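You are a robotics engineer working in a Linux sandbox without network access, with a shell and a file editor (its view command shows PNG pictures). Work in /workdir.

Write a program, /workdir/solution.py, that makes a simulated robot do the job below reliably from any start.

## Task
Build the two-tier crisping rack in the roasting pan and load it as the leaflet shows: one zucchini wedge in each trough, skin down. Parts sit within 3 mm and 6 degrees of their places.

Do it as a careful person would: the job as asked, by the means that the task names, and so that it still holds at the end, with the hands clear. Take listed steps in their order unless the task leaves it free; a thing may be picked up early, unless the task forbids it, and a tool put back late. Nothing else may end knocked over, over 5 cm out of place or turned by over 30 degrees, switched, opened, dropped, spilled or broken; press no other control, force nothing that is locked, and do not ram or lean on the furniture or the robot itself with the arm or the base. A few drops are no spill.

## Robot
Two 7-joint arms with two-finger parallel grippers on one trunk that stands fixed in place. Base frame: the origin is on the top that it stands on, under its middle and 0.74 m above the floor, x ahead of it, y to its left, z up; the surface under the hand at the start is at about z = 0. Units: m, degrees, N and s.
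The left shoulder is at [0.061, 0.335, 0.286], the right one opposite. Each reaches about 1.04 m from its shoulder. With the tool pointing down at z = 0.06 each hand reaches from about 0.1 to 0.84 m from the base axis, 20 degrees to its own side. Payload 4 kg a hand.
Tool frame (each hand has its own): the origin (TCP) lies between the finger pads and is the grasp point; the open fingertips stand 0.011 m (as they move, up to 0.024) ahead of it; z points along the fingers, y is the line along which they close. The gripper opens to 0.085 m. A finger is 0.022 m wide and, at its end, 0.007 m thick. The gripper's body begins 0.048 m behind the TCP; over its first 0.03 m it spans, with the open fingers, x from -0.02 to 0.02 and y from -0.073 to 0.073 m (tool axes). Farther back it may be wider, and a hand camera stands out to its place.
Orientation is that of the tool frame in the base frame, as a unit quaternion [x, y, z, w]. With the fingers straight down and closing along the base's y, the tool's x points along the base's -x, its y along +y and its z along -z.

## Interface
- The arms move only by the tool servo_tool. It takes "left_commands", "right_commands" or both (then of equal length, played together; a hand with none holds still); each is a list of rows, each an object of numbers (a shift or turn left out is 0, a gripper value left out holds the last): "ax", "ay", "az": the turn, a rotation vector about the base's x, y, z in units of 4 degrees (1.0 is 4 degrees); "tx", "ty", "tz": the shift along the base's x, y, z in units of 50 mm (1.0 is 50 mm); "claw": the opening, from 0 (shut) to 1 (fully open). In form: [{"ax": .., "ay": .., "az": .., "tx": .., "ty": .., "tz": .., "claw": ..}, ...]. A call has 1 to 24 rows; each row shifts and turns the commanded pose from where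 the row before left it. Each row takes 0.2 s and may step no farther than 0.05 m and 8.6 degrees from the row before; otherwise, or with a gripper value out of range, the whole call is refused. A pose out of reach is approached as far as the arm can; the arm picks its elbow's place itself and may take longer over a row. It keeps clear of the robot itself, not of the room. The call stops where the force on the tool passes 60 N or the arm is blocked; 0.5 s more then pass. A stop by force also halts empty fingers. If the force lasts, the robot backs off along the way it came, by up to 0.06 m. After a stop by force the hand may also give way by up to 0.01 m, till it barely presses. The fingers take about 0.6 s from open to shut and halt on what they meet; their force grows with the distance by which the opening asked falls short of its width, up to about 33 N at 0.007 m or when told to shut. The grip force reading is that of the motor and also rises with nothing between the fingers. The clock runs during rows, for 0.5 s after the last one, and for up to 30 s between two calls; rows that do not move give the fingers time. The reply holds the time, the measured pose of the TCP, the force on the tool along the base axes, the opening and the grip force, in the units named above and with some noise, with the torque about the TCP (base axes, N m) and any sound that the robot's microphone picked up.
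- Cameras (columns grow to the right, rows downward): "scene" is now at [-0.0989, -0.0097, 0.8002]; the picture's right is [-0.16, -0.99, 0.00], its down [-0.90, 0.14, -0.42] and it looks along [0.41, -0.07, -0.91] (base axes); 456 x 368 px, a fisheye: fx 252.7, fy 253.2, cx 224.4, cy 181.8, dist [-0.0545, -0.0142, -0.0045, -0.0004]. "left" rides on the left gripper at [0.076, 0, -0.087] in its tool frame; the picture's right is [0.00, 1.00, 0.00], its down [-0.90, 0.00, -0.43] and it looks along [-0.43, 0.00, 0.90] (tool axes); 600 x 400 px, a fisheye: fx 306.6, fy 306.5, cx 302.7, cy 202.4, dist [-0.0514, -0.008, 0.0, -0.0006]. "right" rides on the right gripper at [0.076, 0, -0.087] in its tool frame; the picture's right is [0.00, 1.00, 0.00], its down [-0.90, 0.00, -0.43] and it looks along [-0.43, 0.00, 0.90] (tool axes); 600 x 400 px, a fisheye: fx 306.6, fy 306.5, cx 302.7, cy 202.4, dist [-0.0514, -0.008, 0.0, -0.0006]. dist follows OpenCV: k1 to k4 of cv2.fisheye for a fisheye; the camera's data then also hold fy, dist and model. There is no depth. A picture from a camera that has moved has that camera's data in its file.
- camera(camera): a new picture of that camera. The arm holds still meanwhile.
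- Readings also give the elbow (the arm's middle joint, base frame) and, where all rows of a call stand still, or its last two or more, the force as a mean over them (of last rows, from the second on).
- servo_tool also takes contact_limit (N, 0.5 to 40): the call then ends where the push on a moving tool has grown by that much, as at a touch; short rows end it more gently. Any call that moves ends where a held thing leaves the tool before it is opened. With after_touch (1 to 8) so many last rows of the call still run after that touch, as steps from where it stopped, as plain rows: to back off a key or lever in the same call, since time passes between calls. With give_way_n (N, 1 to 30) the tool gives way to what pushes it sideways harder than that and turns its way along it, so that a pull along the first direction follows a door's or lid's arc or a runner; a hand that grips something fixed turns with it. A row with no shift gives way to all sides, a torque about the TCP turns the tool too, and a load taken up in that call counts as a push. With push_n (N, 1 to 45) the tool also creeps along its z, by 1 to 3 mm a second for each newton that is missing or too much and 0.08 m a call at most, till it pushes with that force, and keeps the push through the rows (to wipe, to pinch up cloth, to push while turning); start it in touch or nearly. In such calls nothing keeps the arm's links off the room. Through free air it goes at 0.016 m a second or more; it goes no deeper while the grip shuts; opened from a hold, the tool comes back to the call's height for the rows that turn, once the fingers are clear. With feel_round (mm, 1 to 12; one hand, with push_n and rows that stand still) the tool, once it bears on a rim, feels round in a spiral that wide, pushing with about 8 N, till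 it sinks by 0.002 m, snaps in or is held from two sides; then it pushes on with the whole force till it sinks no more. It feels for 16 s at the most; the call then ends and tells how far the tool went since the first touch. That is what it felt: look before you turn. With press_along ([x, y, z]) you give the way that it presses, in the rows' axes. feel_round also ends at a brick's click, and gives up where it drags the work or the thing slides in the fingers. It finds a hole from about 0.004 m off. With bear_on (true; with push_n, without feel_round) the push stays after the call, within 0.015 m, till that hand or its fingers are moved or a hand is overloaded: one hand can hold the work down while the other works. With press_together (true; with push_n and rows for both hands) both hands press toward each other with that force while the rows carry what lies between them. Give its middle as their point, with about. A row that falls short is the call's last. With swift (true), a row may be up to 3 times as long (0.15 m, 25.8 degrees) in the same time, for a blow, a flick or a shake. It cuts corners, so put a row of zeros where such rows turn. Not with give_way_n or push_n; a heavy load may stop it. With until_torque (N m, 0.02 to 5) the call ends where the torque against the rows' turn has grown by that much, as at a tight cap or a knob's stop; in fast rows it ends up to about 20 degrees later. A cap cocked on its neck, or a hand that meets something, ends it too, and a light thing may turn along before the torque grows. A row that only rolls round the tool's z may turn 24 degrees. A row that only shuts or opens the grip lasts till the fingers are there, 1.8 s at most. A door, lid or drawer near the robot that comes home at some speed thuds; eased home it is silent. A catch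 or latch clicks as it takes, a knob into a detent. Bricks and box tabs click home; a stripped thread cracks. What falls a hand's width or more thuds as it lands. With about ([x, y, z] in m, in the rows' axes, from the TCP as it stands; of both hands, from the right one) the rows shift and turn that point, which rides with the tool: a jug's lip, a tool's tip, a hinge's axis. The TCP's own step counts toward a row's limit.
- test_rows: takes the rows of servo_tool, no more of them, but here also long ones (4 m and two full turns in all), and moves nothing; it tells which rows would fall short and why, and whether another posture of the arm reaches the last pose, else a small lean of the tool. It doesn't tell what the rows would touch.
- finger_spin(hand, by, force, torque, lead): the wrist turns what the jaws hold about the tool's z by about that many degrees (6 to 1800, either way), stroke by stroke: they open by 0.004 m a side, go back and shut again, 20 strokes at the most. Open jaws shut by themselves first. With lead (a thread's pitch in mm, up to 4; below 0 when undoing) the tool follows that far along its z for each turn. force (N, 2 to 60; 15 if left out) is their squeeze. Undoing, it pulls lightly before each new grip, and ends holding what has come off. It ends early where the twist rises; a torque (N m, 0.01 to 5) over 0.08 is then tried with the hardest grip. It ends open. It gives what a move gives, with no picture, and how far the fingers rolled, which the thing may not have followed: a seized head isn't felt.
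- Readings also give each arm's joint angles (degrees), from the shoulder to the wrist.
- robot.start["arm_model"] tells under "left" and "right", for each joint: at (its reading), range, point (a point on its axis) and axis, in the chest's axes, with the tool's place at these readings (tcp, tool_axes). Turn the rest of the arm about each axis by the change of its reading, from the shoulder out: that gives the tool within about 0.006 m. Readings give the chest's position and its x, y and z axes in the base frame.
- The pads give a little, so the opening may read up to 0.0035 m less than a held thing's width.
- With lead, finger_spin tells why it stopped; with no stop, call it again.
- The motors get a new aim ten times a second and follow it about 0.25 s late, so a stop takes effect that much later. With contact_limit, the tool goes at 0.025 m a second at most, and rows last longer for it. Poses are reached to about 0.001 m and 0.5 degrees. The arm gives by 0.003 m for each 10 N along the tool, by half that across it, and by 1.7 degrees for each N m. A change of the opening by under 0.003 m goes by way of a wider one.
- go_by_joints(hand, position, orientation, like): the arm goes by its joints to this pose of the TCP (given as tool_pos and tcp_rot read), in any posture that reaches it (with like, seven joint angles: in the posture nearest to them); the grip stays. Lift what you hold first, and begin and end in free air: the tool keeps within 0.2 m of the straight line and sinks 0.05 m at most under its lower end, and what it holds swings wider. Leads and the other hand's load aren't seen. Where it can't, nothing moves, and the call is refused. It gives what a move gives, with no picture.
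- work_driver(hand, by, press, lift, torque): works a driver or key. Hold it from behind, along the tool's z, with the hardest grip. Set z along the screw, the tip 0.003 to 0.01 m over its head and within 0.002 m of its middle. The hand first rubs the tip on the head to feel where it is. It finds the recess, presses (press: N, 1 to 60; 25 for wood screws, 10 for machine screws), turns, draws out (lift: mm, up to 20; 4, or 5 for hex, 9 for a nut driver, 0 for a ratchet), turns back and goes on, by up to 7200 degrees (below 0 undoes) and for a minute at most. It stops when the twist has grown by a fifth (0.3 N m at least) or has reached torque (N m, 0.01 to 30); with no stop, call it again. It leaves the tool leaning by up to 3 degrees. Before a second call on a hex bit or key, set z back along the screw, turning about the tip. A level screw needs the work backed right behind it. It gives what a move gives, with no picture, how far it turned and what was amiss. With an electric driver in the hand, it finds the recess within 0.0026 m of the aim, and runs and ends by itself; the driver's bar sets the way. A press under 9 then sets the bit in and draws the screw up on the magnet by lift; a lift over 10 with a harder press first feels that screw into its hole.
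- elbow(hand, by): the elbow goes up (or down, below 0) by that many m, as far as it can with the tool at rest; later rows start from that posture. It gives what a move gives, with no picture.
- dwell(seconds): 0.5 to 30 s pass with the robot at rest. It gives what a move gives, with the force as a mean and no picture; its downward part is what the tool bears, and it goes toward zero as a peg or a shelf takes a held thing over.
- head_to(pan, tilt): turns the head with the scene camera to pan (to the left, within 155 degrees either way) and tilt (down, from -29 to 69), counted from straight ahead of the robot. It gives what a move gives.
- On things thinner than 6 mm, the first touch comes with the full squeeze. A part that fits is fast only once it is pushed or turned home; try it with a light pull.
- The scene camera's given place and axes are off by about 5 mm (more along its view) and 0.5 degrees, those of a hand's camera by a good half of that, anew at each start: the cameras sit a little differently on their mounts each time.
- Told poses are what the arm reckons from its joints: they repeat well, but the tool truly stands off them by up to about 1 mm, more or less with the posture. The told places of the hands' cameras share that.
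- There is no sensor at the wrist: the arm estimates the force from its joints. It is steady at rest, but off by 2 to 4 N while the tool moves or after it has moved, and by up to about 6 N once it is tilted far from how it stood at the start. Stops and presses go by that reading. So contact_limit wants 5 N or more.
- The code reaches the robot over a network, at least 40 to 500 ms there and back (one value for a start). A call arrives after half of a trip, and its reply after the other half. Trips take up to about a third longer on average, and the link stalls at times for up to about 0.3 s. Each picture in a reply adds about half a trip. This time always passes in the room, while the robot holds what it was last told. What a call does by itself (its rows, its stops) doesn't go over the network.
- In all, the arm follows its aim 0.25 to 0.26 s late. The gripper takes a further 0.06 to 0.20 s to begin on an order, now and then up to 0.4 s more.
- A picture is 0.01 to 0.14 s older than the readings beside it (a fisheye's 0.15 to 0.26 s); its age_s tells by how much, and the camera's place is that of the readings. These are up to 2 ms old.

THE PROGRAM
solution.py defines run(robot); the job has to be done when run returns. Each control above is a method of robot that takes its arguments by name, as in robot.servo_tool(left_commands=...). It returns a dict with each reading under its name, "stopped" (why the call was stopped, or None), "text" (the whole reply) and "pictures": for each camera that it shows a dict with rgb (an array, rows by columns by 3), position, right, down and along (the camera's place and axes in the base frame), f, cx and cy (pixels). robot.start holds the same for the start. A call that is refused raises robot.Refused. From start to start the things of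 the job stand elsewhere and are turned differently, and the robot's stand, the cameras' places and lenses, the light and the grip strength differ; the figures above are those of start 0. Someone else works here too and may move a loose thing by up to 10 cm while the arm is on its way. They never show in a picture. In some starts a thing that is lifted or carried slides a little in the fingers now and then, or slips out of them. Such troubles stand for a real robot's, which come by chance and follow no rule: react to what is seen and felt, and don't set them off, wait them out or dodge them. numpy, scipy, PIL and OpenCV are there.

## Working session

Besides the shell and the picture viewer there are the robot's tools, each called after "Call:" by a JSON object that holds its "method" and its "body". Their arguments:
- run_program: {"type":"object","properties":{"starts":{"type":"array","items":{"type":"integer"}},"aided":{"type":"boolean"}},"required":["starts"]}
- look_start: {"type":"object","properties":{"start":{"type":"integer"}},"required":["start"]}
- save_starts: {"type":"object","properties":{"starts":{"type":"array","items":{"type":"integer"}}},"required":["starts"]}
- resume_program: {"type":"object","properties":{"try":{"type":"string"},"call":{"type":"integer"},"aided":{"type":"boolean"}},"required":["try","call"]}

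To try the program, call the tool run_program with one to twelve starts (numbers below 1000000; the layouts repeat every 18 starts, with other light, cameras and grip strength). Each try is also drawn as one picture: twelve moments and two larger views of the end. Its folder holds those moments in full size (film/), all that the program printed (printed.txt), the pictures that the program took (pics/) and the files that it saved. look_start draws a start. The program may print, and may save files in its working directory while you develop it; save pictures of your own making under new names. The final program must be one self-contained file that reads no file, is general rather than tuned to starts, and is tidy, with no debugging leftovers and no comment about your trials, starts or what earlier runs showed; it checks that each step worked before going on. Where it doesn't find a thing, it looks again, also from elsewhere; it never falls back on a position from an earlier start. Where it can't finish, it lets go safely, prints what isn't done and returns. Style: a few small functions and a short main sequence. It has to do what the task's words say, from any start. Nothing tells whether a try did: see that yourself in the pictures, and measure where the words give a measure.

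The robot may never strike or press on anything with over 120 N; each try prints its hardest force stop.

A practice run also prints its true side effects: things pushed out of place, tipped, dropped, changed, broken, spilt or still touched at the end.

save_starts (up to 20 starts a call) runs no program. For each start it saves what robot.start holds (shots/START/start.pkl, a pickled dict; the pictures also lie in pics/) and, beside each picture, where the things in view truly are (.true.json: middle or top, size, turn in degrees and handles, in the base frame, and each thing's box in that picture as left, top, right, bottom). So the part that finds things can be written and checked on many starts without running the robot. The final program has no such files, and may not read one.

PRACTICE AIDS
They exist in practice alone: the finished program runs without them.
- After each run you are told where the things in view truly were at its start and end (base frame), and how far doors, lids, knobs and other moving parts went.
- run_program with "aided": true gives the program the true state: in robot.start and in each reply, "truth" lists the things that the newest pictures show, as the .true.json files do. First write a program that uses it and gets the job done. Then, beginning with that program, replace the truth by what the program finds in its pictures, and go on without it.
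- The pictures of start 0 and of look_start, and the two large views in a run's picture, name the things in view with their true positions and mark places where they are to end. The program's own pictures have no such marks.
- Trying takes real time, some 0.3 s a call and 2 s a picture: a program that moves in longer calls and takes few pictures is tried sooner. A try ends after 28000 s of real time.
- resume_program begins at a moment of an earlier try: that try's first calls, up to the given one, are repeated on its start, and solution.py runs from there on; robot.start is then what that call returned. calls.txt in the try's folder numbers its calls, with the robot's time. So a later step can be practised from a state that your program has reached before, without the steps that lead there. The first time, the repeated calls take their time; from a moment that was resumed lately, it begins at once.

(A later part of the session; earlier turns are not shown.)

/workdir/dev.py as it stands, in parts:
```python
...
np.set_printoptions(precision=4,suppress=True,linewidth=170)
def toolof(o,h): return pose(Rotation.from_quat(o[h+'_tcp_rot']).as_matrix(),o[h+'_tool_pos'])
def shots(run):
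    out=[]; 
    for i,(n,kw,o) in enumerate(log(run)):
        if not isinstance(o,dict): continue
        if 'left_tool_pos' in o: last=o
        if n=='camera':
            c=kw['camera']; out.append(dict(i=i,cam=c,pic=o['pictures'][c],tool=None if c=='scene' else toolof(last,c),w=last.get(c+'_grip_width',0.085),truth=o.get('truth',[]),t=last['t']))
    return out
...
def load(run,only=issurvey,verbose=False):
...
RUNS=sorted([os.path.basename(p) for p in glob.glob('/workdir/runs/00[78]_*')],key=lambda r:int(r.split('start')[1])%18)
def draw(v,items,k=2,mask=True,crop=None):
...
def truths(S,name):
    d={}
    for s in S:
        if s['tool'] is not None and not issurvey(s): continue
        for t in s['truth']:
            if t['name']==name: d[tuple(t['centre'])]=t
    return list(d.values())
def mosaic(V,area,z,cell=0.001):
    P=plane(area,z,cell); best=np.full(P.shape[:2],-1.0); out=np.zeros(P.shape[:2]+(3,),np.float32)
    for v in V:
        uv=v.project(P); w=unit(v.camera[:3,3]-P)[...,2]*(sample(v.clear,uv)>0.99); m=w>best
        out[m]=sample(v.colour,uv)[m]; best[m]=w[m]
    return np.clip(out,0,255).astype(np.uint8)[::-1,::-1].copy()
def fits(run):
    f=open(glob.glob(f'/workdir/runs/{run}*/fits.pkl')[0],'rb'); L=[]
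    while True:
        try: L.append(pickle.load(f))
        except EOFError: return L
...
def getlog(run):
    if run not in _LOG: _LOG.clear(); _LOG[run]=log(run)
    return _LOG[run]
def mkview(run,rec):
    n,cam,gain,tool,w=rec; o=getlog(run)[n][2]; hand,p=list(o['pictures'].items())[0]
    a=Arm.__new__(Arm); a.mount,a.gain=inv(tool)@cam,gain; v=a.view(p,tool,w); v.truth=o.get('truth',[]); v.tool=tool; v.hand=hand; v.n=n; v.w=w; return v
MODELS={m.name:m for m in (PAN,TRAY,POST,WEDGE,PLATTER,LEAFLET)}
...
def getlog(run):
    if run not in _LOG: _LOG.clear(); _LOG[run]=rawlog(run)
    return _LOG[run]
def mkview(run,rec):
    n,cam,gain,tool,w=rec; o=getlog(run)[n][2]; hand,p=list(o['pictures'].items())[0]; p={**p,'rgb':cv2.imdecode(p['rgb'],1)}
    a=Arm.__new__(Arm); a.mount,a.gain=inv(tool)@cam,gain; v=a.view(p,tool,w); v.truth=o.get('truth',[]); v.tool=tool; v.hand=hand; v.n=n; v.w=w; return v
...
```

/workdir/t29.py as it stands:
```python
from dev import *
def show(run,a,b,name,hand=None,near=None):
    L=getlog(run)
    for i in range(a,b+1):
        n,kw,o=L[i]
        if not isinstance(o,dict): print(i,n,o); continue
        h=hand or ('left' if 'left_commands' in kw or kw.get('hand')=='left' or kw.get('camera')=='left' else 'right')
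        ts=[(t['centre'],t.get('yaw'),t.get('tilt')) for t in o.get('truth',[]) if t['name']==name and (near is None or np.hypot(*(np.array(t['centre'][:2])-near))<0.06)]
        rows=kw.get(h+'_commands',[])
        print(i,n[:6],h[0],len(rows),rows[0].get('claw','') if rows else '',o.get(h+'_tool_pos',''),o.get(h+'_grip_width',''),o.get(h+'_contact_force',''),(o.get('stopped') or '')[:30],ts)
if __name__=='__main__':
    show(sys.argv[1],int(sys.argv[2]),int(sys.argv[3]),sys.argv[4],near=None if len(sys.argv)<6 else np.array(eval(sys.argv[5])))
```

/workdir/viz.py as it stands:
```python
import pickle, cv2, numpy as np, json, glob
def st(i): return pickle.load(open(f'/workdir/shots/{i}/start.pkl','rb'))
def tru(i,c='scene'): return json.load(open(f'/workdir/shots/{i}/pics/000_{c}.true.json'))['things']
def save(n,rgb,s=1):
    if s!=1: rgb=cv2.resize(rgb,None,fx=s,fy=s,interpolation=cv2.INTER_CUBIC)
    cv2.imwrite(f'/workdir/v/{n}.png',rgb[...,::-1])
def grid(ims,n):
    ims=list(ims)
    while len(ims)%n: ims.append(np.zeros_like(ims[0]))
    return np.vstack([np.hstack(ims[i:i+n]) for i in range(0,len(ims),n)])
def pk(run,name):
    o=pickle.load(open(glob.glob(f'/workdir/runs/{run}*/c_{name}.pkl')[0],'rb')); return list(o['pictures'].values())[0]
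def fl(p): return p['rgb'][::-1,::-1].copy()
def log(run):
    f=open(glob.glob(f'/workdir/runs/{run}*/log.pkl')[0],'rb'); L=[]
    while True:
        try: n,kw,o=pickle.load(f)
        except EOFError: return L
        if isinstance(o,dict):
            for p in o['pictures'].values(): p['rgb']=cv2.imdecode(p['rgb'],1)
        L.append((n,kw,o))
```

Call:
{"method": "resume_program", "body": {"try": "013_start0", "call": 174, "aided": true}}

```text
start 0: the program ran to its end; ended at 276 s after 3 calls; force stops 0; side effects: none; picture: runs/018_start0/film.png
truly, at the start (base frame, m): roasting pan middle [0.308, -0.127, 0.012], turned -89.0 degrees; trough tray middle [0.28, -0.45, 0.036], turned -90.0 degrees; zucchini wedge middle [0.201, 0.275, 0.029], turned 83.0 degrees; zucchini wedge middle [0.141, 0.134, 0.015], turned 13.0 degrees; zucchini wedge middle [0.239, 0.191, 0.029], turned -74.0 degrees; zucchini wedge middle [0.446, -0.051, 0.015], turned -31.0 degrees; trough tray middle [0.418, -0.45, 0.036], turned -90.0 degrees; zucchini wedge middle [0.448, 0.319, 0.015], turned 36.0 degrees; zucchini wedge middle [0.279, 0.103, 0.028], turned -74.0 degrees; zucchini wedge middle [0.328, 0.354, 0.023], turned -31.0 degrees; zucchini wedge middle [0.439, 0.089, 0.03], turned -34.0 degrees; rack post middle [0.202, -0.287, 0.037], turned 118.0 degrees; rack post middle [0.127, -0.131, 0.037], turned 111.0 degrees; rack post middle [0.148, -0.179, 0.037], turned -105.0 degrees; rack post middle [0.144, -0.323, 0.037], turned 140.0 degrees; leaflet middle [0.612, -0.022, 0.133], turned -92.0 degrees
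truly, at the end (base frame, m): roasting pan middle [0.308, -0.127, 0.012], turned -89.0 degrees; trough tray middle [0.28, -0.45, 0.036], turned -90.0 degrees; zucchini wedge middle [0.201, 0.275, 0.029], turned 83.0 degrees; zucchini wedge middle [0.307, -0.091, 0.026], turned -89.0 degrees; zucchini wedge middle [0.239, 0.191, 0.029], turned -74.0 degrees; zucchini wedge middle [0.308, -0.216, 0.026], turned 91.0 degrees; trough tray middle [0.308, -0.128, 0.028], turned -89.0 degrees; zucchini wedge middle [0.448, 0.319, 0.015], turned 36.0 degrees; zucchini wedge middle [0.279, 0.103, 0.028], turned -74.0 degrees; zucchini wedge middle [0.328, 0.354, 0.023], turned -31.0 degrees; zucchini wedge middle [0.306, -0.04, 0.026], turned -89.0 degrees; rack post middle [0.202, -0.287, 0.037], turned 118.0 degrees; rack post middle [0.127, -0.131, 0.037], turned 111.0 degrees; rack post middle [0.148, -0.179, 0.037], turned -105.0 degrees; rack post middle [0.144, -0.323, 0.037], turned 140.0 degrees; draining platter middle [0.32, 0.175, 0.008], turned -90.0 degrees
[([0.307, -0.088, 0.032], 2), ([0.308, -0.126, 0.028], 0)] 272.5
273.2 [0.3077, -0.0849, 0.0436] 0.0299 14.2 [1.0, -0.8, -0.4] [([0.307, -0.087, 0.035], 7), ([0.308, -0.126, 0.028], 0)]
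274.4 [0.3076, -0.085, 0.0434] 0.0339 0.0 [0.9, -1.2, 0.3] [([0.307, -0.091, 0.026], 0), ([0.308, -0.128, 0.028], 0)]
275.7 [0.3076, -0.085, 0.0433] 0.038 0.0 [0.8, -1.0, 0.3] [([0.307, -0.091, 0.026], 0), ([0.308, -0.128, 0.028], 0)]
```

```bash
cd /workdir && python3 t29.py 013_start0 800 836 "zucchini wedge" "(0.305,-0.165)" | grep -v "dwell\|camera" | cut -c1-250 | sed 's/(\[[0-9.]*, -[0-9.]*, 0.026\], -*[0-9.]*, [0-9]),* *//g'; awk '$1>=779 && $1<=846' runs/013_start0/notes.txt | cut -c1-140
```

```text
802 servo_ l 1  [0.3029, -0.168, 0.1394] 0.0284 [-2.6, -1.4, 0.6]  [([0.307, -0.215, 0.088], 91.0, 0), ([0.308, -0.165, 0.122], -94.0, 63)]
803 servo_ l 6  [0.3024, -0.1672, 0.113] 0.0284 [-4.4, -0.8, 4.9]  [([0.307, -0.215, 0.088], 91.0, 0), ([0.308, -0.164, 0.095], -97.0, 63)]
804 servo_ l 6  [0.3031, -0.1659, 0.1067] 0.0281 [-4.8, -0.6, 6.5]  [([0.307, -0.215, 0.088], 91.0, 0), ([0.308, -0.163, 0.092], -92.0, 63)]
805 servo_ l 2 0.38823529411764707 [0.3028, -0.1657, 0.1074] 0.0328 [-2.5, -0.5, 0.5]  [([0.307, -0.215, 0.088], 91.0, 0), ([0.308, -0.164, 0.104], -77.0, 44)]
806 servo_ l 6  [0.303, -0.1709, 0.1724] 0.0328 [-2.3, -0.7, 1.0]  [([0.307, -0.215, 0.088], 91.0, 0), ([0.307, -0.164, 0.109], -74.0, 41)]
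807 servo_ l 2 1.0 [0.3034, -0.1708, 0.172] 0.0847 [-2.9, -0.5, 0.8]  [([0.307, -0.215, 0.088], 91.0, 0), ([0.307, -0.164, 0.109], -74.0, 41)]
810 servo_ l 6  [0.3028, -0.1707, 0.2304] 0.0847 [-2.9, -0.5, -0.2]  [([0.307, -0.215, 0.088], 91.0, 0), ([0.307, -0.164, 0.109], -74.0, 41)]
811 servo_ l 2 1.0 [0.3033, -0.1706, 0.2296] 0.0847 [-3.4, -0.8, 1.0]  [([0.307, -0.215, 0.088], 91.0, 0), ([0.307, -0.164, 0.109], -74.0, 41)]
812 go_by_ l 0  [0.3065, -0.1776, 0.2301] 0.0847 [-2.3, -0.3, -0.7]  [([0.307, -0.215, 0.088], 91.0, 0), ([0.307, -0.164, 0.109], -74.0, 41)]
813 servo_ l 1  [0.3082, -0.1776, 0.2267] 0.0847 [-3.0, -1.3, 0.4]  [([0.307, -0.215, 0.088], 91.0, 0), ([0.307, -0.164, 0.109], -74.0, 41)]
816 servo_ l 4  [0.3051, -0.0773, 0.2274] 0.0847 [-2.4, -1.7, -0.6]  [([0.307, -0.215, 0.088], 91.0, 0), ([0.307, -0.164, 0.109], -74.0, 41)]
819 go_by_ l 0  [0.2378, -0.1749, 0.2295] 0.0847 [-3.2, -1.9, 0.0]  [([0.307, -0.215, 0.088], 91.0, 0), ([0.307, -0.164, 0.109], -74.0, 41)]
820 servo_ l 2 1.0 [0.238, -0.1749, 0.2297] 0.0847 [-4.0, -1.2, 1.3]  [([0.307, -0.215, 0.088], 91.0, 0), ([0.307, -0.164, 0.109], -74.0, 41)]
823 servo_ l 2 0.0 [0.2379, -0.1749, 0.2295] 0.0 [-3.7, -0.8, 1.5]  [([0.307, -0.215, 0.088], 91.0, 0), ([0.307, -0.164, 0.109], -74.0, 41)]
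824 servo_ l 2  [0.2454, -0.1724, 0.1984] 0.0 [-2.1, -1.5, 0.6]  [([0.307, -0.215, 0.088], 91.0, 0), ([0.307, -0.164, 0.109], -74.0, 41)]
827 servo_ l 2  [0.2496, -0.1728, 0.1981] 0.0 [-3.6, -1.5, 0.5]  [([0.307, -0.215, 0.088], 91.0, 0), ([0.307, -0.164, 0.109], -74.0, 41)]
828 servo_ l 9  [0.2496, -0.1721, 0.1536] 0.0 [-4.0, -2.4, 0.5]  [([0.307, -0.215, 0.088], 91.0, 0), ([0.307, -0.164, 0.109], -74.0, 41)]
829 servo_ l 5  [0.2485, -0.1733, 0.148] 0.0 [-2.7, -2.1, 0.1]  [([0.307, -0.215, 0.088], 91.0, 0), ([0.307, -0.164, 0.109], -74.0, 41)]
830 servo_ l 2 0.0 [0.2487, -0.1734, 0.1484] 0.0 [-3.0, -2.3, 0.2]  [([0.307, -0.215, 0.088], 91.0, 0), ([0.307, -0.164, 0.109], -74.0, 41)]
831 servo_ l 5  [0.2583, -0.172, 0.1449] 0.0 [-3.8, -1.6, 0.2]  [([0.307, -0.215, 0.088], 91.0, 0), ([0.312, -0.166, 0.109], -70.0, 41)]
832 servo_ l 2 0.0 [0.2581, -0.172, 0.1449] 0.0 [-3.8, -1.5, 1.0]  [([0.307, -0.215, 0.088], 91.0, 0), ([0.312, -0.166, 0.109], -70.0, 41)]
833 servo_ l 6  [0.2583, -0.1723, 0.2157] 0.0 [-2.7, -0.9, 0.4]  [([0.307, -0.215, 0.088], 91.0, 0), ([0.312, -0.167, 0.11], -69.0, 41)]
834 servo_ l 2 1.0 [0.2584, -0.1723, 0.2155] 0.0853 [-2.5, -1.2, 0.5]  [([0.307, -0.215, 0.088], 91.0, 0), ([0.312, -0.167, 0.11], -69.0, 41)]
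782  1158   fit roasting pan  2 0.83 OK [-0.3, -1.2, 0.1] [0.0, -0.0, -0.4] err [-1.2, -1.5, -0.2] tilt 0/0
782  1158   fit tray  2 0.73 OK [0.6, 1.0, -0.1] [0.1, -0.0, 0.3] err [0.2, 0.1, -0.3] tilt 0/0
782  1158  insp upper tray misfit 0.66 [0.6, 1.4, -1.3] [0.4, -0.0, -0.3]
782  1158   fit wedge  2 0.77 OK [-0.1, 0.2, 0.2] [-0.2, 0.1, 0.0] err [1.1, 0.3, 0.3] tilt 1/0
782  1158  insp wedge on the upper tray misfit 0.21 [0.1, 0.4, 0.4] [1.0, 0.2, -0.7]
782  1158   fit wedge  2 0.91 OK [0.0, 0.2, 0.1] [-0.4, 0.1, -0.0] err [0.4, 0.5, -0.2] tilt 1/0
782  1158  insp wedge on the upper tray misfit 0.37 [-0.4, -0.9, 0.5] [-1.4, 0.4, -0.0]
782  1158   fit wedge  2 0.92 OK [-0.2, -0.1, -0.0] [-1.8, -0.1, 0.3] err [1.5, 0.5, -0.1] tilt 1/0
782  1158  insp wedge on the upper tray misfit 0.46 [0.8, 1.1, -0.2] [-1.0, 0.2, -0.0]
782  1158 PICK wedge left cost 3.5 [0.343, 0.349, 0.016] yaw 56 lean 14 off 21 -> wedge on the upper tray [0.0, -0.036]
786  1166   fit platter  1 0.68 OK [-2.7, 3.3, 0.5] [-0.0, 0.0, 0.0] 
786  1166   fit wedge  1 0.77 OK [-3.5, 1.9, -0.3] [29.8, -5.1, 0.2] err [4.6, -8.8, 6.8] tilt 23/37
790  1170   fit wedge  2 0.59 OK [0.8, 2.9, 2.3] [5.5, 1.5, -1.5] err [4.6, -7.7, 9.5] tilt 28/37
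793  1176   lower gap -2.7  xy [0.7, 0.4] [-2.8, -1.5, 1.5]
794  1178   grip 0.026 -> 0.0284 8.1
798  1186   fit wedge held 1 0.62 OK [-0.2, -1.0, -3.6] [0.8, 5.8, -0.2] err [-2.6, -2.2, 7.1] tilt 8/62
798  1186   fit tray  1 0.58 OK [-0.3, -0.3, -0.3] [-0.1, 0.0, 0.2] err [-0.1, -0.2, -0.6] tilt 0/0
801  1188   fit wedge held 1 0.57 OK [2.4, -0.0, -0.4] [0.1, 0.9, -0.1] err [-0.7, -2.1, 7.4] tilt 6/63
801  1188   fit tray  2 0.61 OK [0.3, -0.2, 0.3] [-0.0, -0.0, -0.1] err [0.2, -0.3, -0.3] tilt 0/0
804  1193   lower gap 2.4  xy [0.2, -0.4] [-4.8, -0.6, 6.5]
805  1195   grip 0.033 -> 0.0328 0.2
809  1200   fit tray  1 0.60 OK [0.1, 0.1, -0.1] [0.1, -0.0, -0.0] err [0.3, -0.2, -0.4] tilt 0/0
809  1200   fit wedge  1 0.46 OK [-3.2, -1.3, -0.1] [1.6, -0.0, -1.1] err [-2.7, -1.0, -21.7] tilt 2/41
809  1200 SEATED wedge on the upper tray misfit 1.16 [-3.2, -1.3, -0.1] [1.6, -0.0, -1.1]
818  1209   fit roasting pan  2 0.41 OK [-4.9, 0.8, -0.0] [-0.0, 0.0, 2.0] err [-6.1, -0.7, -0.2] tilt 0/0
818  1209   fit tray  2 0.62 OK [4.5, -0.7, 0.2] [-0.0, 0.0, -2.0] err [-0.2, 0.1, -0.2] tilt 0/0
818  1209  insp upper tray misfit 1.79 [5.2, 0.4, -1.3] [0.4, 0.0, -2.2]
818  1209   fit wedge  2 0.49 OK [-1.6, -1.3, -0.1] [2.5, 0.2, 0.9] err [-4.7, -2.6, -21.7] tilt 4/41
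818  1209  insp wedge on the upper tray misfit 1.83 [-4.8, -2.6, -0.2] [4.2, 0.2, -0.2]
818  1209   fit wedge  2 0.68 OK [0.5, -0.0, 0.1] [0.6, 0.0, -0.0] err [1.2, 0.1, 0.3] tilt 2/0
818  1209  insp wedge on the upper tray misfit 0.29 [0.6, 0.4, 0.5] [1.6, 0.2, -0.7]
818  1209   fit wedge  2 0.68 OK [0.4, -0.1, 0.0] [0.3, -0.0, -0.0] err [0.6, 0.3, -0.1] tilt 1/0
818  1209  insp wedge on the upper tray misfit 0.39 [0.0, -1.1, 0.5] [-1.1, 0.3, -0.0]
818  1209   fit wedge  2 0.94 OK [0.4, 0.0, -0.1] [0.4, 0.0, -0.2] err [1.4, 0.4, -0.2] tilt 0/0
818  1209  insp wedge on the upper tray misfit 0.56 [1.2, 1.2, -0.2] [-0.5, 0.2, -0.2]
818  1209 SHOVE wedge left seated open 0.000 [0.302, -0.166, 0.073] [8.8, 0.0, 0.0] 0
822  1214   fit wedge  1 0.74 OK [1.1, -0.5, 20.3] [-0.1, 8.8, -0.0] err [-1.3, -4.7, -1.6] tilt 10/41
823  1216   grip 0.000 -> 0.0000 26.6
826  1218   fit wedge  2 0.66 OK [-2.0, -0.3, -1.0] [0.3, 6.2, 0.4] err [-1.9, -4.9, -2.6] tilt 16/41
829  1223   lower gap 0.1  xy [-0.8, -0.4] [-2.7, -2.1, 0.1]
830  1224   grip 0.000 -> 0.0000 26.4
832  1227   grip 0.000 -> 0.0000 26.4
836  1231   fit wedge  1 0.67 OK [-4.5, -2.9, 2.1] [1.2, 2.4, 3.2] err [-1.6, -5.1, -3.2] tilt 18/41
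845  1239   fit roasting pan  2 0.41 OK [0.6, -0.0, -0.0] [-0.0, 0.0, -0.2] err [-5.4, -0.7, -0.2] tilt 0/0
845  1239   fit tray  2 0.67 OK [-0.5, 0.2, -0.1] [0.0, -0.0, 0.2] err [-0.0, 0.3, -0.4] tilt 0/0
845  1239  insp upper tray misfit 1.65 [4.7, 0.6, -1.4] [0.5, -0.0, -2.1]
845  1239   fit wedge  2 0.54 OK [-0.2, 0.8, 0.2] [13.6, 0.1, 1.3] err [-1.6, -7.5, -3.8] tilt 27/41
845  1239  insp wedge on the upper tray misfit 7.17 [-1.3, -7.0, 20.3] [19.7, 17.8, 3.1]
845  1239   fit wedge  2 0.72 OK [-0.2, -0.0, 0.0] [0.5, 0.0, -0.0] err [1.2, 0.1, 0.2] tilt 2/0
845  1239  insp wedge on the upper tray misfit 0.36 [0.4, 0.4, 0.5] [2.0, 0.2, -0.8]
845  1239   fit wedge  2 0.68 OK [-0.2, 0.1, -0.0] [-0.1, 0.0, -0.1] err [0.5, 0.6, -0.3] tilt 1/0
845  1239  insp wedge on the upper tray misfit 0.38 [-0.2, -1.0, 0.5] [-1.2, 0.4, -0.1]
845  1239   fit wedge  2 0.95 OK [-0.0, 0.0, -0.0] [-0.5, 0.0, 0.1] err [1.5, 0.7, -0.3] tilt 1/0
845  1239  insp wedge on the upper tray misfit 0.56 [1.2, 1.2, -0.3] [-1.0, 0.2, -0.1]
845  1239 SHOVE wedge right seated open 0.000 [0.306, -0.17, 0.093] [11.9, 0.0, 0.0] 0
```

```bash
cd /workdir && cat > t31.py <<'E'
from dev import *
# changes of the true state, call by call
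def changes(run,a,b,names=None):
    L=getlog(run); known=[]
    for i,(n,kw,o) in enumerate(L[:b+1]):
        if not isinstance(o,dict): continue
        h='left' if 'left_commands' in kw or kw.get('hand')=='left' or kw.get('camera')=='left' else 'right'
        now=[(t['name'],tuple(t['centre']),t.get('yaw'),t.get('tilt')) for t in o.get('truth',[]) if 'centre' in t and (names is None or any(x in t['name'] for x in names))]
        new=[t for t in now if not any(k[0]==t[0] and np.linalg.norm(np.subtract(k[1],t[1]))<0.0025 and abs((k[3] or 0)-(t[3] or 0))<3 for k in known)]
        known+=new
        if i>=a and (new or o.get('stopped')): print(i,n[:5],h[0],o.get(h+'_tool_pos',''),o.get(h+'_grip_width',''),(o.get('stopped') or '')[24:60],' '.join('%s%s y%s t%s'%(t[0].split()[-1][:6],list(t[1]),t[2],t[3]) for t in new))
changes(sys.argv[1],int(sys.argv[2]),int(sys.argv[3]),sys.argv[4:] or None)
E
python3 t31.py 013_start5 505 810; echo; python3 t31.py 013_start0 580 700
```

```text
506 servo l [0.3304, 0.3647, 0.1581] 0.0304  wedge[0.325, 0.364, 0.15] y-85.0 t1
507 servo l [0.2747, -0.1057, 0.1582] 0.0304  wedge[0.27, -0.105, 0.15] y-94.0 t1
510 servo l [0.3153, -0.108, 0.1424] 0.0304  wedge[0.311, -0.107, 0.134] y-94.0 t1
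513 servo l [0.3154, -0.109, 0.1393] 0.0304  wedge[0.311, -0.108, 0.131] y-94.0 t2
514 servo l [0.3146, -0.1095, 0.1098] 0.0304  wedge[0.31, -0.108, 0.101] y-94.0 t2
515 servo l [0.3152, -0.1094, 0.1034] 0.0304  wedge[0.311, -0.108, 0.095] y-94.0 t2
516 servo l [0.315, -0.1095, 0.1033] 0.0335  wedge[0.311, -0.107, 0.088] y-94.0 t0
644 servo l [0.3051, 0.4338, 0.1589] 0.0304  wedge[0.302, 0.455, 0.147] y11.0 t7 t-shir[0.274, 0.536, 0.061] yNone tNone
645 servo l [0.3557, 0.0986, 0.1593] 0.0304  wedge[0.377, 0.103, 0.147] y-77.0 t6 t-shir[0.422, 0.191, 0.058] yNone tNone
646 servo l [0.3095, 0.0201, 0.1591] 0.0304  wedge[0.331, 0.018, 0.147] y-95.0 t5 t-shir[0.405, 0.105, 0.064] yNone tNone
649 servo l [0.3547, 0.3247, 0.1588] 0.0264 hand): the held thing left the tool; wedge[0.365, 0.347, 0.041] y-14.0 t28 t-shir[0.41, 0.311, 0.028] yNone tNone

588 servo l [0.3329, 0.3652, 0.0407] 0.0365  wedge[0.327, 0.356, 0.024] y-32.0 t8 t-shir[0.283, 0.435, 0.028] yNone tNone
589 servo l [0.3341, 0.3654, 0.0316] 0.0365  wedge[0.327, 0.355, 0.02] y-32.0 t6
590 servo l [0.3341, 0.3654, 0.0333] 0.0299  wedge[0.326, 0.355, 0.019] y-31.0 t15
591 servo l [0.3352, 0.3659, 0.1576] 0.0273  wedge[0.325, 0.356, 0.136] y-29.0 t44 t-shir[0.291, 0.431, 0.049] yNone tNone
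592 servo l [0.3348, 0.3658, 0.1577] 0.0336  wedge[0.338, 0.352, 0.022] y-33.0 t38 t-shir[0.295, 0.425, 0.026] yNone tNone
```

```bash
cd /workdir && cat > pv.py <<'E'
from dev import *
# pv.py run:call ... pictures with the fitted things drawn
ims=[]
for a in sys.argv[1:]:
    run,n=a.split(':'); n=int(n); L=getlog(run)
    while L[n][0]!='camera': n-=1
    F=[f for f in fits(run) if f['n']==n and f['name']!='survey']
    if F: v=mkview(run,[r for f in F for r in f['views'] if r[0]==n][0]); im=draw(v,[(MODELS[f['name']],f['after']) for f in F],k=1,mask=False)
    else: im=cv2.imdecode(list(L[n][2]['pictures'].values())[0]['rgb'],1); im=cv2.resize(im,(600,400))
    cv2.putText(im,'%s:%d'%(run[-7:],n),(5,15),0,0.5,(255,255,0),1); ims.append(im)
save('a',grid(ims,2))
E
awk '$1>=630 && $1<=650' runs/013_start5/notes.txt | grep -v insp | cut -c1-140;  awk '$1>=577 && $1<=592' runs/013_start0/notes.txt | cut -c1-140; python3 pv.py 013_start5:636 013_start5:640 013_start0:583 013_start0:587
```

```text
631   988   fit roasting pan  2 0.99 OK [-0.0, 0.6, -0.2] [-0.0, -0.0, -0.1] err [-0.5, -0.5, -1.5] tilt 0/0
631   988   fit tray  2 0.74 OK [-0.3, -0.4, 0.3] [0.0, 0.0, -0.0] err [0.4, -0.6, 0.1] tilt 0/0
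631   988   fit wedge  2 0.89 OK [-0.4, -0.2, 0.0] [-0.8, 0.0, -0.0] err [-0.2, -0.6, 0.3] tilt 1/0
631   988   fit wedge  2 0.91 OK [0.3, -0.3, -0.1] [2.8, 0.2, 0.1] err [1.7, -1.3, 0.8] tilt 1/0
631   988 PICK wedge left cost 3.5 [0.313, 0.411, 0.015] yaw 101 lean 7 off 20 -> wedge on the upper tray [0.0, 0.036]
635   997   fit platter  1 0.72 OK [-3.4, 3.7, 0.5] [-0.0, -0.0, -0.0] 
635   997   fit wedge  1 0.45 OK [1.1, -2.2, 1.0] [0.2, 2.3, -0.5] err [8.5, -43.7, 5.5] tilt 5/7
639  1002   fit wedge  2 0.44 OK [2.1, 0.8, -1.4] [2.3, 1.1, -0.2] err [9.2, -46.1, 4.3] tilt 6/7
642  1008   lower gap -2.2  xy [-0.1, 0.3] [0.2, -1.0, 1.2]
643  1009   grip 0.026 -> 0.0304 9.7
648  1020   fit wedge held 1 0.11 NO [0.0, 0.0, 0.0] [-0.0, -0.0, 0.0] err [-48.3, 3.2, 2.7] tilt 5/5
648  1020 TROUBLE the wedge slipped in the fingers
648  1020 PUTBACK
649  1025 STOP servo_tool stopped in row 21 (left hand): the held thing left the tool; the commanded pose is now the measured one
649  1025 TROUBLE the left hand did not get there: stopped in row 21 (left hand): the held thing left the tool; the commanded pose is now th
582   868   fit platter  1 0.76 OK [0.1, 3.0, 0.2] [-0.0, 0.0, -0.2] 
582   868   fit wedge  1 0.67 OK [-0.2, 2.1, 0.4] [-0.4, -0.6, 0.2] err [-0.6, 0.6, -0.0] tilt 4/4
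586   872   fit wedge  2 0.55 OK [0.0, -0.9, 0.4] [-1.4, -1.2, 0.6] err [-0.3, 0.1, 0.4] tilt 4/4
589   878   lower gap -1.5  xy [0.1, -0.6] [-3.3, -3.0, 3.2]
590   879   grip 0.026 -> 0.0299 18.1
591   882 TROUBLE the wedge slipped in the fingers
592   883   grip 0.033 -> 0.0336 0.0
```

View /workdir/v/a.png

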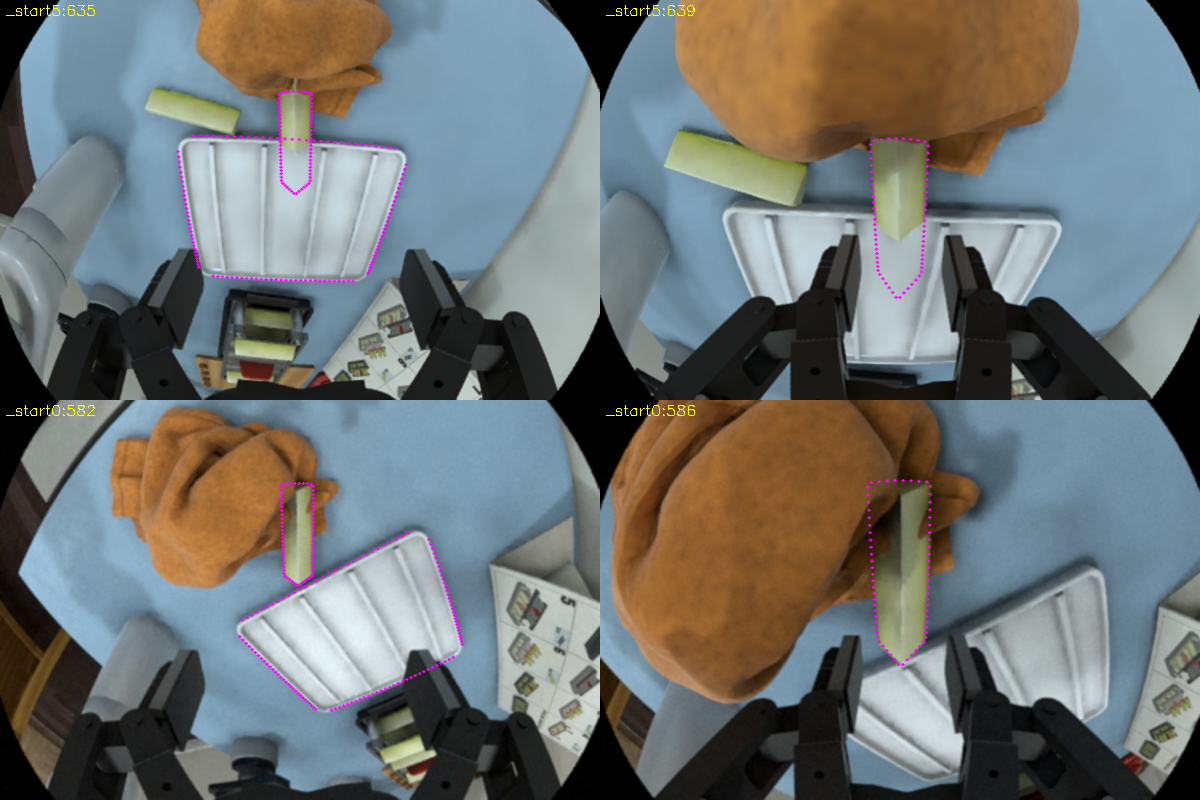

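```bash
cd /workdir && cat > t32.py <<'E'
from dev import *
ims=[]
for run in RUNS:
    V,S=load(run); sh=truths(S,'orange t-shirt'); st_=int(run.split('start')[1])
    if not sh: print(run,'no shirt',{t['name'] for s in S for t in s['truth']}); continue
    c=np.array(sh[0]['centre']); W=[t for t in truths(S,'zucchini wedge') if np.hypot(*(np.array(t['centre'])-c)[:2])<0.17]
    print(st_%18,sh[0]['centre'],sh[0]['size'],[(t['centre'],t['yaw'],t['tilt']) for t in W])
    im=mosaic(V,[(c[0]-0.15,c[1]-0.17),(c[0]+0.1495,c[1]+0.0795)],0.02); cv2.putText(im,str(st_%18),(5,20),0,0.7,(255,255,0),2); ims.append(cv2.resize(im,(250,300)))
save('a',grid(ims,6))
E
python3 t32.py; ls runs/013_start5/film
```

```text
00_0s.png
01_47s.png
02_130s.png
03_212s.png
04_336s.png
05_514s.png
06_784s.png
07_965s.png
08_1193s.png
09_1482s.png
10_1928s.png
11_2351s.pngTraceback (most recent call last):
  File "/workdir/t32.py", line 7, in <module>
    print(st_%18,sh[0]['centre'],sh[0]['size'],[(t['centre'],t['yaw'],t['tilt']) for t in W])
                                 ~~~~~^^^^^^^^
KeyError: 'size'
```

View /workdir/v/a.png

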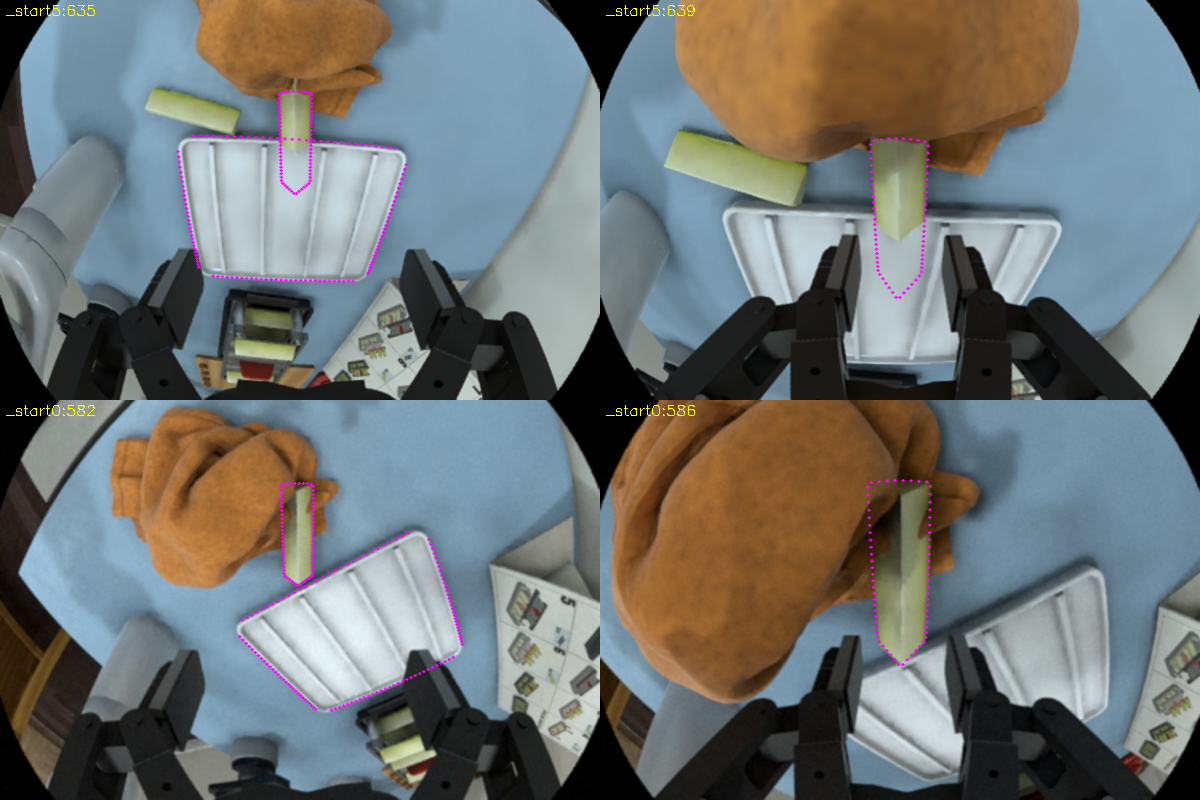

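```bash
cd /workdir && sed -i "s/sh\[0\]\['size'\],//" t32.py && python3 t32.py && python3 - <<'E'
import sys; sys.path.insert(0,'/workdir')
from dev import *
L=getlog('013_start5'); print([t for t in L[644][2]['truth'] if 'shirt' in t['name']])
E
```

```text
0 [0.283, 0.436, 0.031] [([0.328, 0.354, 0.023], -31.0, 4)]
1 [0.282, 0.536, 0.032] [([0.229, 0.405, 0.015], 90.0, 0), ([0.405, 0.423, 0.015], -89.0, 0)]
2 [0.282, 0.336, 0.032] [([0.253, 0.213, 0.015], -98.0, 0)]
3 [0.282, 0.636, 0.032] [([0.267, 0.507, 0.015], -92.0, 0), ([0.394, 0.532, 0.022], -21.0, 9)]
4 [0.282, 0.836, 0.032] [([0.23, 0.721, 0.015], -104.0, 0), ([0.356, 0.737, 0.023], -25.0, 20)]
5 [0.279, 0.536, 0.032] [([0.302, 0.454, 0.025], 12.0, 7), ([0.2, 0.42, 0.015], 81.0, 0)]
6 [0.282, 0.436, 0.032] [([0.243, 0.324, 0.023], -157.0, 11), ([0.379, 0.321, 0.015], 83.0, 0)]
7 [0.283, 0.636, 0.032] [([0.372, 0.515, 0.015], 98.0, 0), ([0.26, 0.542, 0.023], -167.0, 8)]
8 [0.282, 0.836, 0.032] [([0.299, 0.723, 0.015], 96.0, 0)]
9 [0.282, 0.536, 0.031] [([0.269, 0.436, 0.017], 17.0, 4), ([0.408, 0.432, 0.015], -134.0, 0)]
10 [0.282, 0.836, 0.032] [([0.185, 0.706, 0.025], -129.0, 19), ([0.419, 0.743, 0.015], -29.0, 0), ([0.292, 0.751, 0.024], 178.0, 1)]
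11 [0.282, 0.786, 0.032] [([0.249, 0.687, 0.023], -40.0, 5)]
12 [0.282, 0.636, 0.032] [([0.203, 0.508, 0.015], 88.0, 0), ([0.323, 0.554, 0.018], 103.0, 4)]
13 [0.282, 0.535, 0.031] [([0.331, 0.452, 0.027], 176.0, 12), ([0.407, 0.43, 0.023], -152.0, 10)]
14 [0.282, 0.736, 0.032] [([0.251, 0.615, 0.015], 101.0, 0), ([0.406, 0.638, 0.022], -12.0, 9)]
15 [0.282, 0.336, 0.032] [([0.324, 0.224, 0.015], -105.0, 0)]
16 [0.282, 0.686, 0.032] [([0.389, 0.593, 0.015], 151.0, 0)]
17 [0.282, 0.436, 0.032] []
[{'name': 'orange t-shirt', 'centre': [0.274, 0.536, 0.061], 'corners': [[0.18, 0.565, 0.007], [0.259, 0.423, 0.122], [0.38, 0.488, 0.116], [0.302, 0.64, 0.008]], 'top_z': 0.161, 'own_corners': [[0.362, 0.541, 0.002], [0.287, 0.533, 0.001], [0.231, 0.634, 0.001], [0.308, 0.478, 0.064]], 'lies_open': 0.2, 'neck': [0.217, 0.501, 0.011]}]
```

View /workdir/v/a.png

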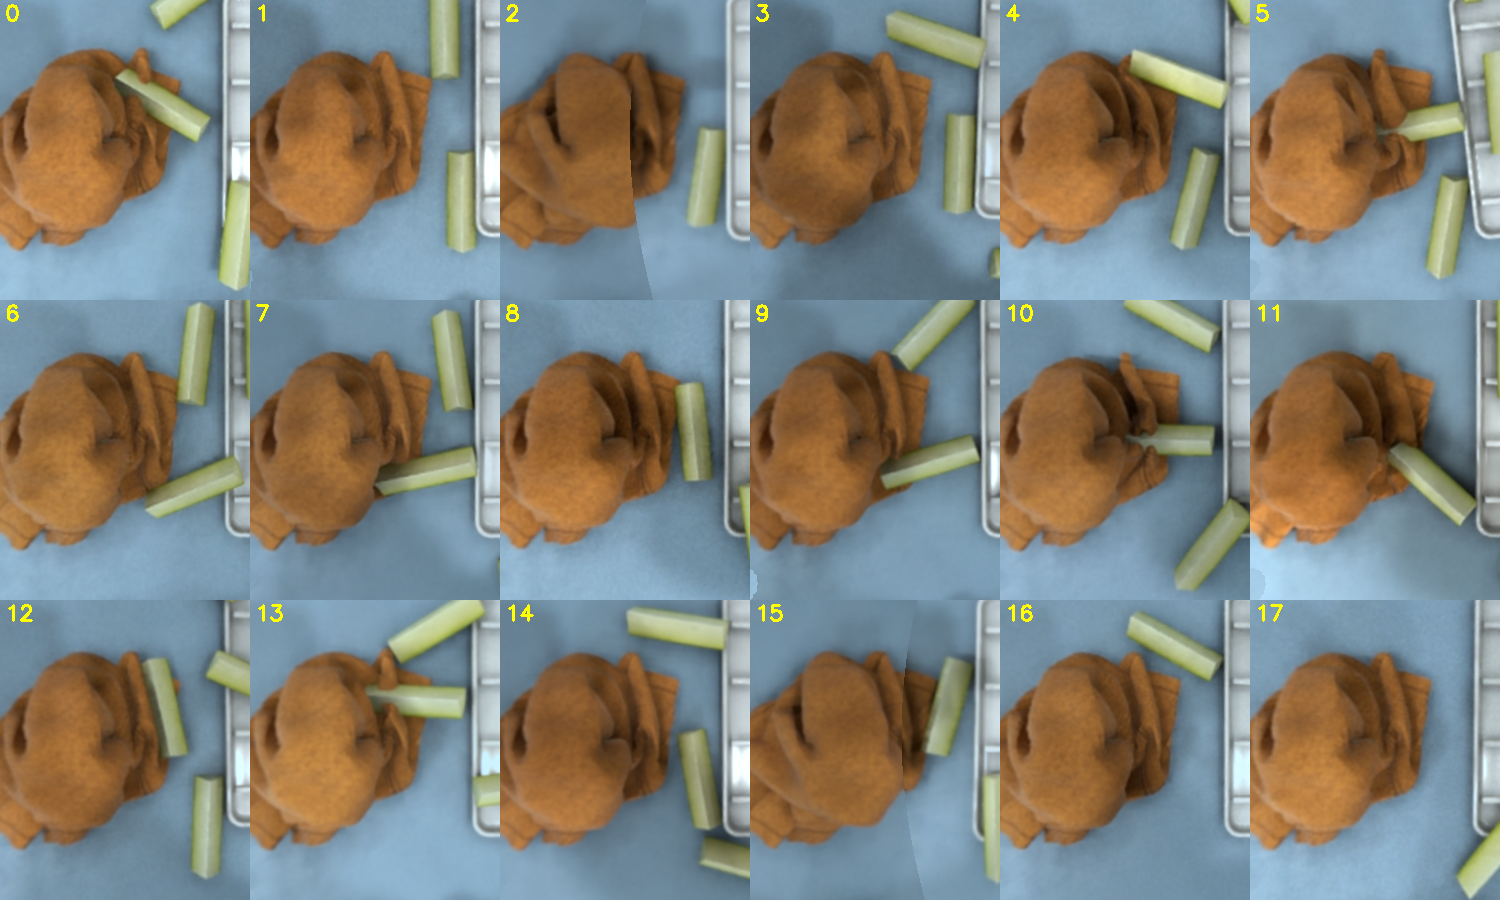

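```bash
cd /workdir && python3 pv.py 013_start5:648 013_start7:608 && grep -n "PICK wedge" runs/013_start7/notes.txt runs/013_start6/notes.txt runs/013_start4/notes.txt | cut -c1-140 | awk -F'[][]' '{split($2,a,","); if (a[2]>0.3) print}'
```

```text
runs/013_start7/notes.txt:30:124   202 PICK wedge left cost 0.5 [0.26, 0.539, 0.011] yaw 103 lean 0 off -10 -> wedge on the lower tray [0.0,
runs/013_start7/notes.txt:272:527   901 PICK wedge right cost 4.5 [0.161, 0.415, 0.001] yaw 100 lean 21 off 18 -> wedge on the upper tray [0
runs/013_start7/notes.txt:290:624  1094 PICK wedge left cost 1.6 [0.37, 0.527, 0.0] yaw 10 lean 7 off 20 -> wedge on the upper tray [0.0, 0.
runs/013_start7/notes.txt:305:652  1139 PICK wedge right cost 6.8 [0.161, 0.415, 0.001] yaw 100 lean 21 off 18 -> wedge on the upper tray [0
runs/013_start7/notes.txt:331:764  1333 PICK wedge right cost 7.1 [0.16, 0.415, -0.001] yaw 99 lean 21 off 28 -> wedge on the upper tray [0.
runs/013_start7/notes.txt:351:854  1516 PICK wedge left cost 6.1 [0.381, 0.397, 0.005] yaw 95 lean 14 off 31 -> wedge on the upper tray [0.0
runs/013_start7/notes.txt:365:940  1674 PICK wedge left cost 5.3 [0.382, 0.394, 0.006] yaw 95 lean 7 off 10 -> wedge on the upper tray [0.0,
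runs/013_start7/notes.txt:380:968  1736 PICK wedge right cost 8.1 [0.16, 0.414, 0.0] yaw 100 lean 21 off 28 -> wedge on the upper tray [0.0,
runs/013_start7/notes.txt:410:1080  1926 PICK wedge right cost 7.4 [0.161, 0.415, -0.0] yaw 100 lean 21 off 18 -> wedge on the upper tray [0
runs/013_start7/notes.txt:457:1205  2132 PICK wedge right cost 6.6 [0.16, 0.415, -0.0] yaw 99 lean 14 off 19 -> wedge on the upper tray [0.0
runs/013_start6/notes.txt:343:575   881 PICK wedge right cost 1.2 [0.244, 0.321, 0.01] yaw -67 lean 7 off 0 -> wedge on the upper tray [0.0,
runs/013_start6/notes.txt:430:797  1212 PICK wedge right cost 4.3 [0.38, 0.323, -0.0] yaw 173 lean 7 off 20 -> wedge on the upper tray [0.0,
runs/013_start4/notes.txt:19: 97   187 PICK wedge left cost 1.0 [0.359, 0.513, 0.013] yaw -15 lean 7 off 20 -> wedge on the lower tray [0.0,
runs/013_start4/notes.txt:34:125   233 PICK wedge left cost 1.3 [0.465, 0.389, -0.001] yaw 74 lean 7 off 0 -> wedge on the lower tray [0.0, 
runs/013_start4/notes.txt:48:153   279 PICK wedge left cost 3.5 [0.448, 0.68, 0.015] yaw 27 lean 7 off 10 -> wedge on the lower tray [0.0, -
runs/013_start4/notes.txt:63:182   331 PICK wedge left cost 3.4 [0.237, 0.479, 0.015] yaw -12 lean 7 off 20 -> wedge on the lower tray [0.0,
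runs/013_start4/notes.txt:533:1171  2101 PICK wedge left cost 0.9 [0.351, 0.733, 0.01] yaw 68 lean 0 off 0 -> wedge on the upper tray [0.0, 
runs/013_start4/notes.txt:548:1199  2149 PICK wedge left cost 2.3 [0.155, 0.562, 0.009] yaw 16 lean 14 off 11 -> wedge on the upper tray [0.
runs/013_start4/notes.txt:564:1227  2198 PICK wedge left cost 4.6 [0.23, 0.718, -0.001] yaw 165 lean 7 off 30 -> wedge on the upper tray [0.
runs/013_start4/notes.txt:580:1256  2260 PICK wedge left cost 5.0 [0.146, 0.468, -0.002] yaw 87 lean 14 off 21 -> wedge on the upper tray [0
```

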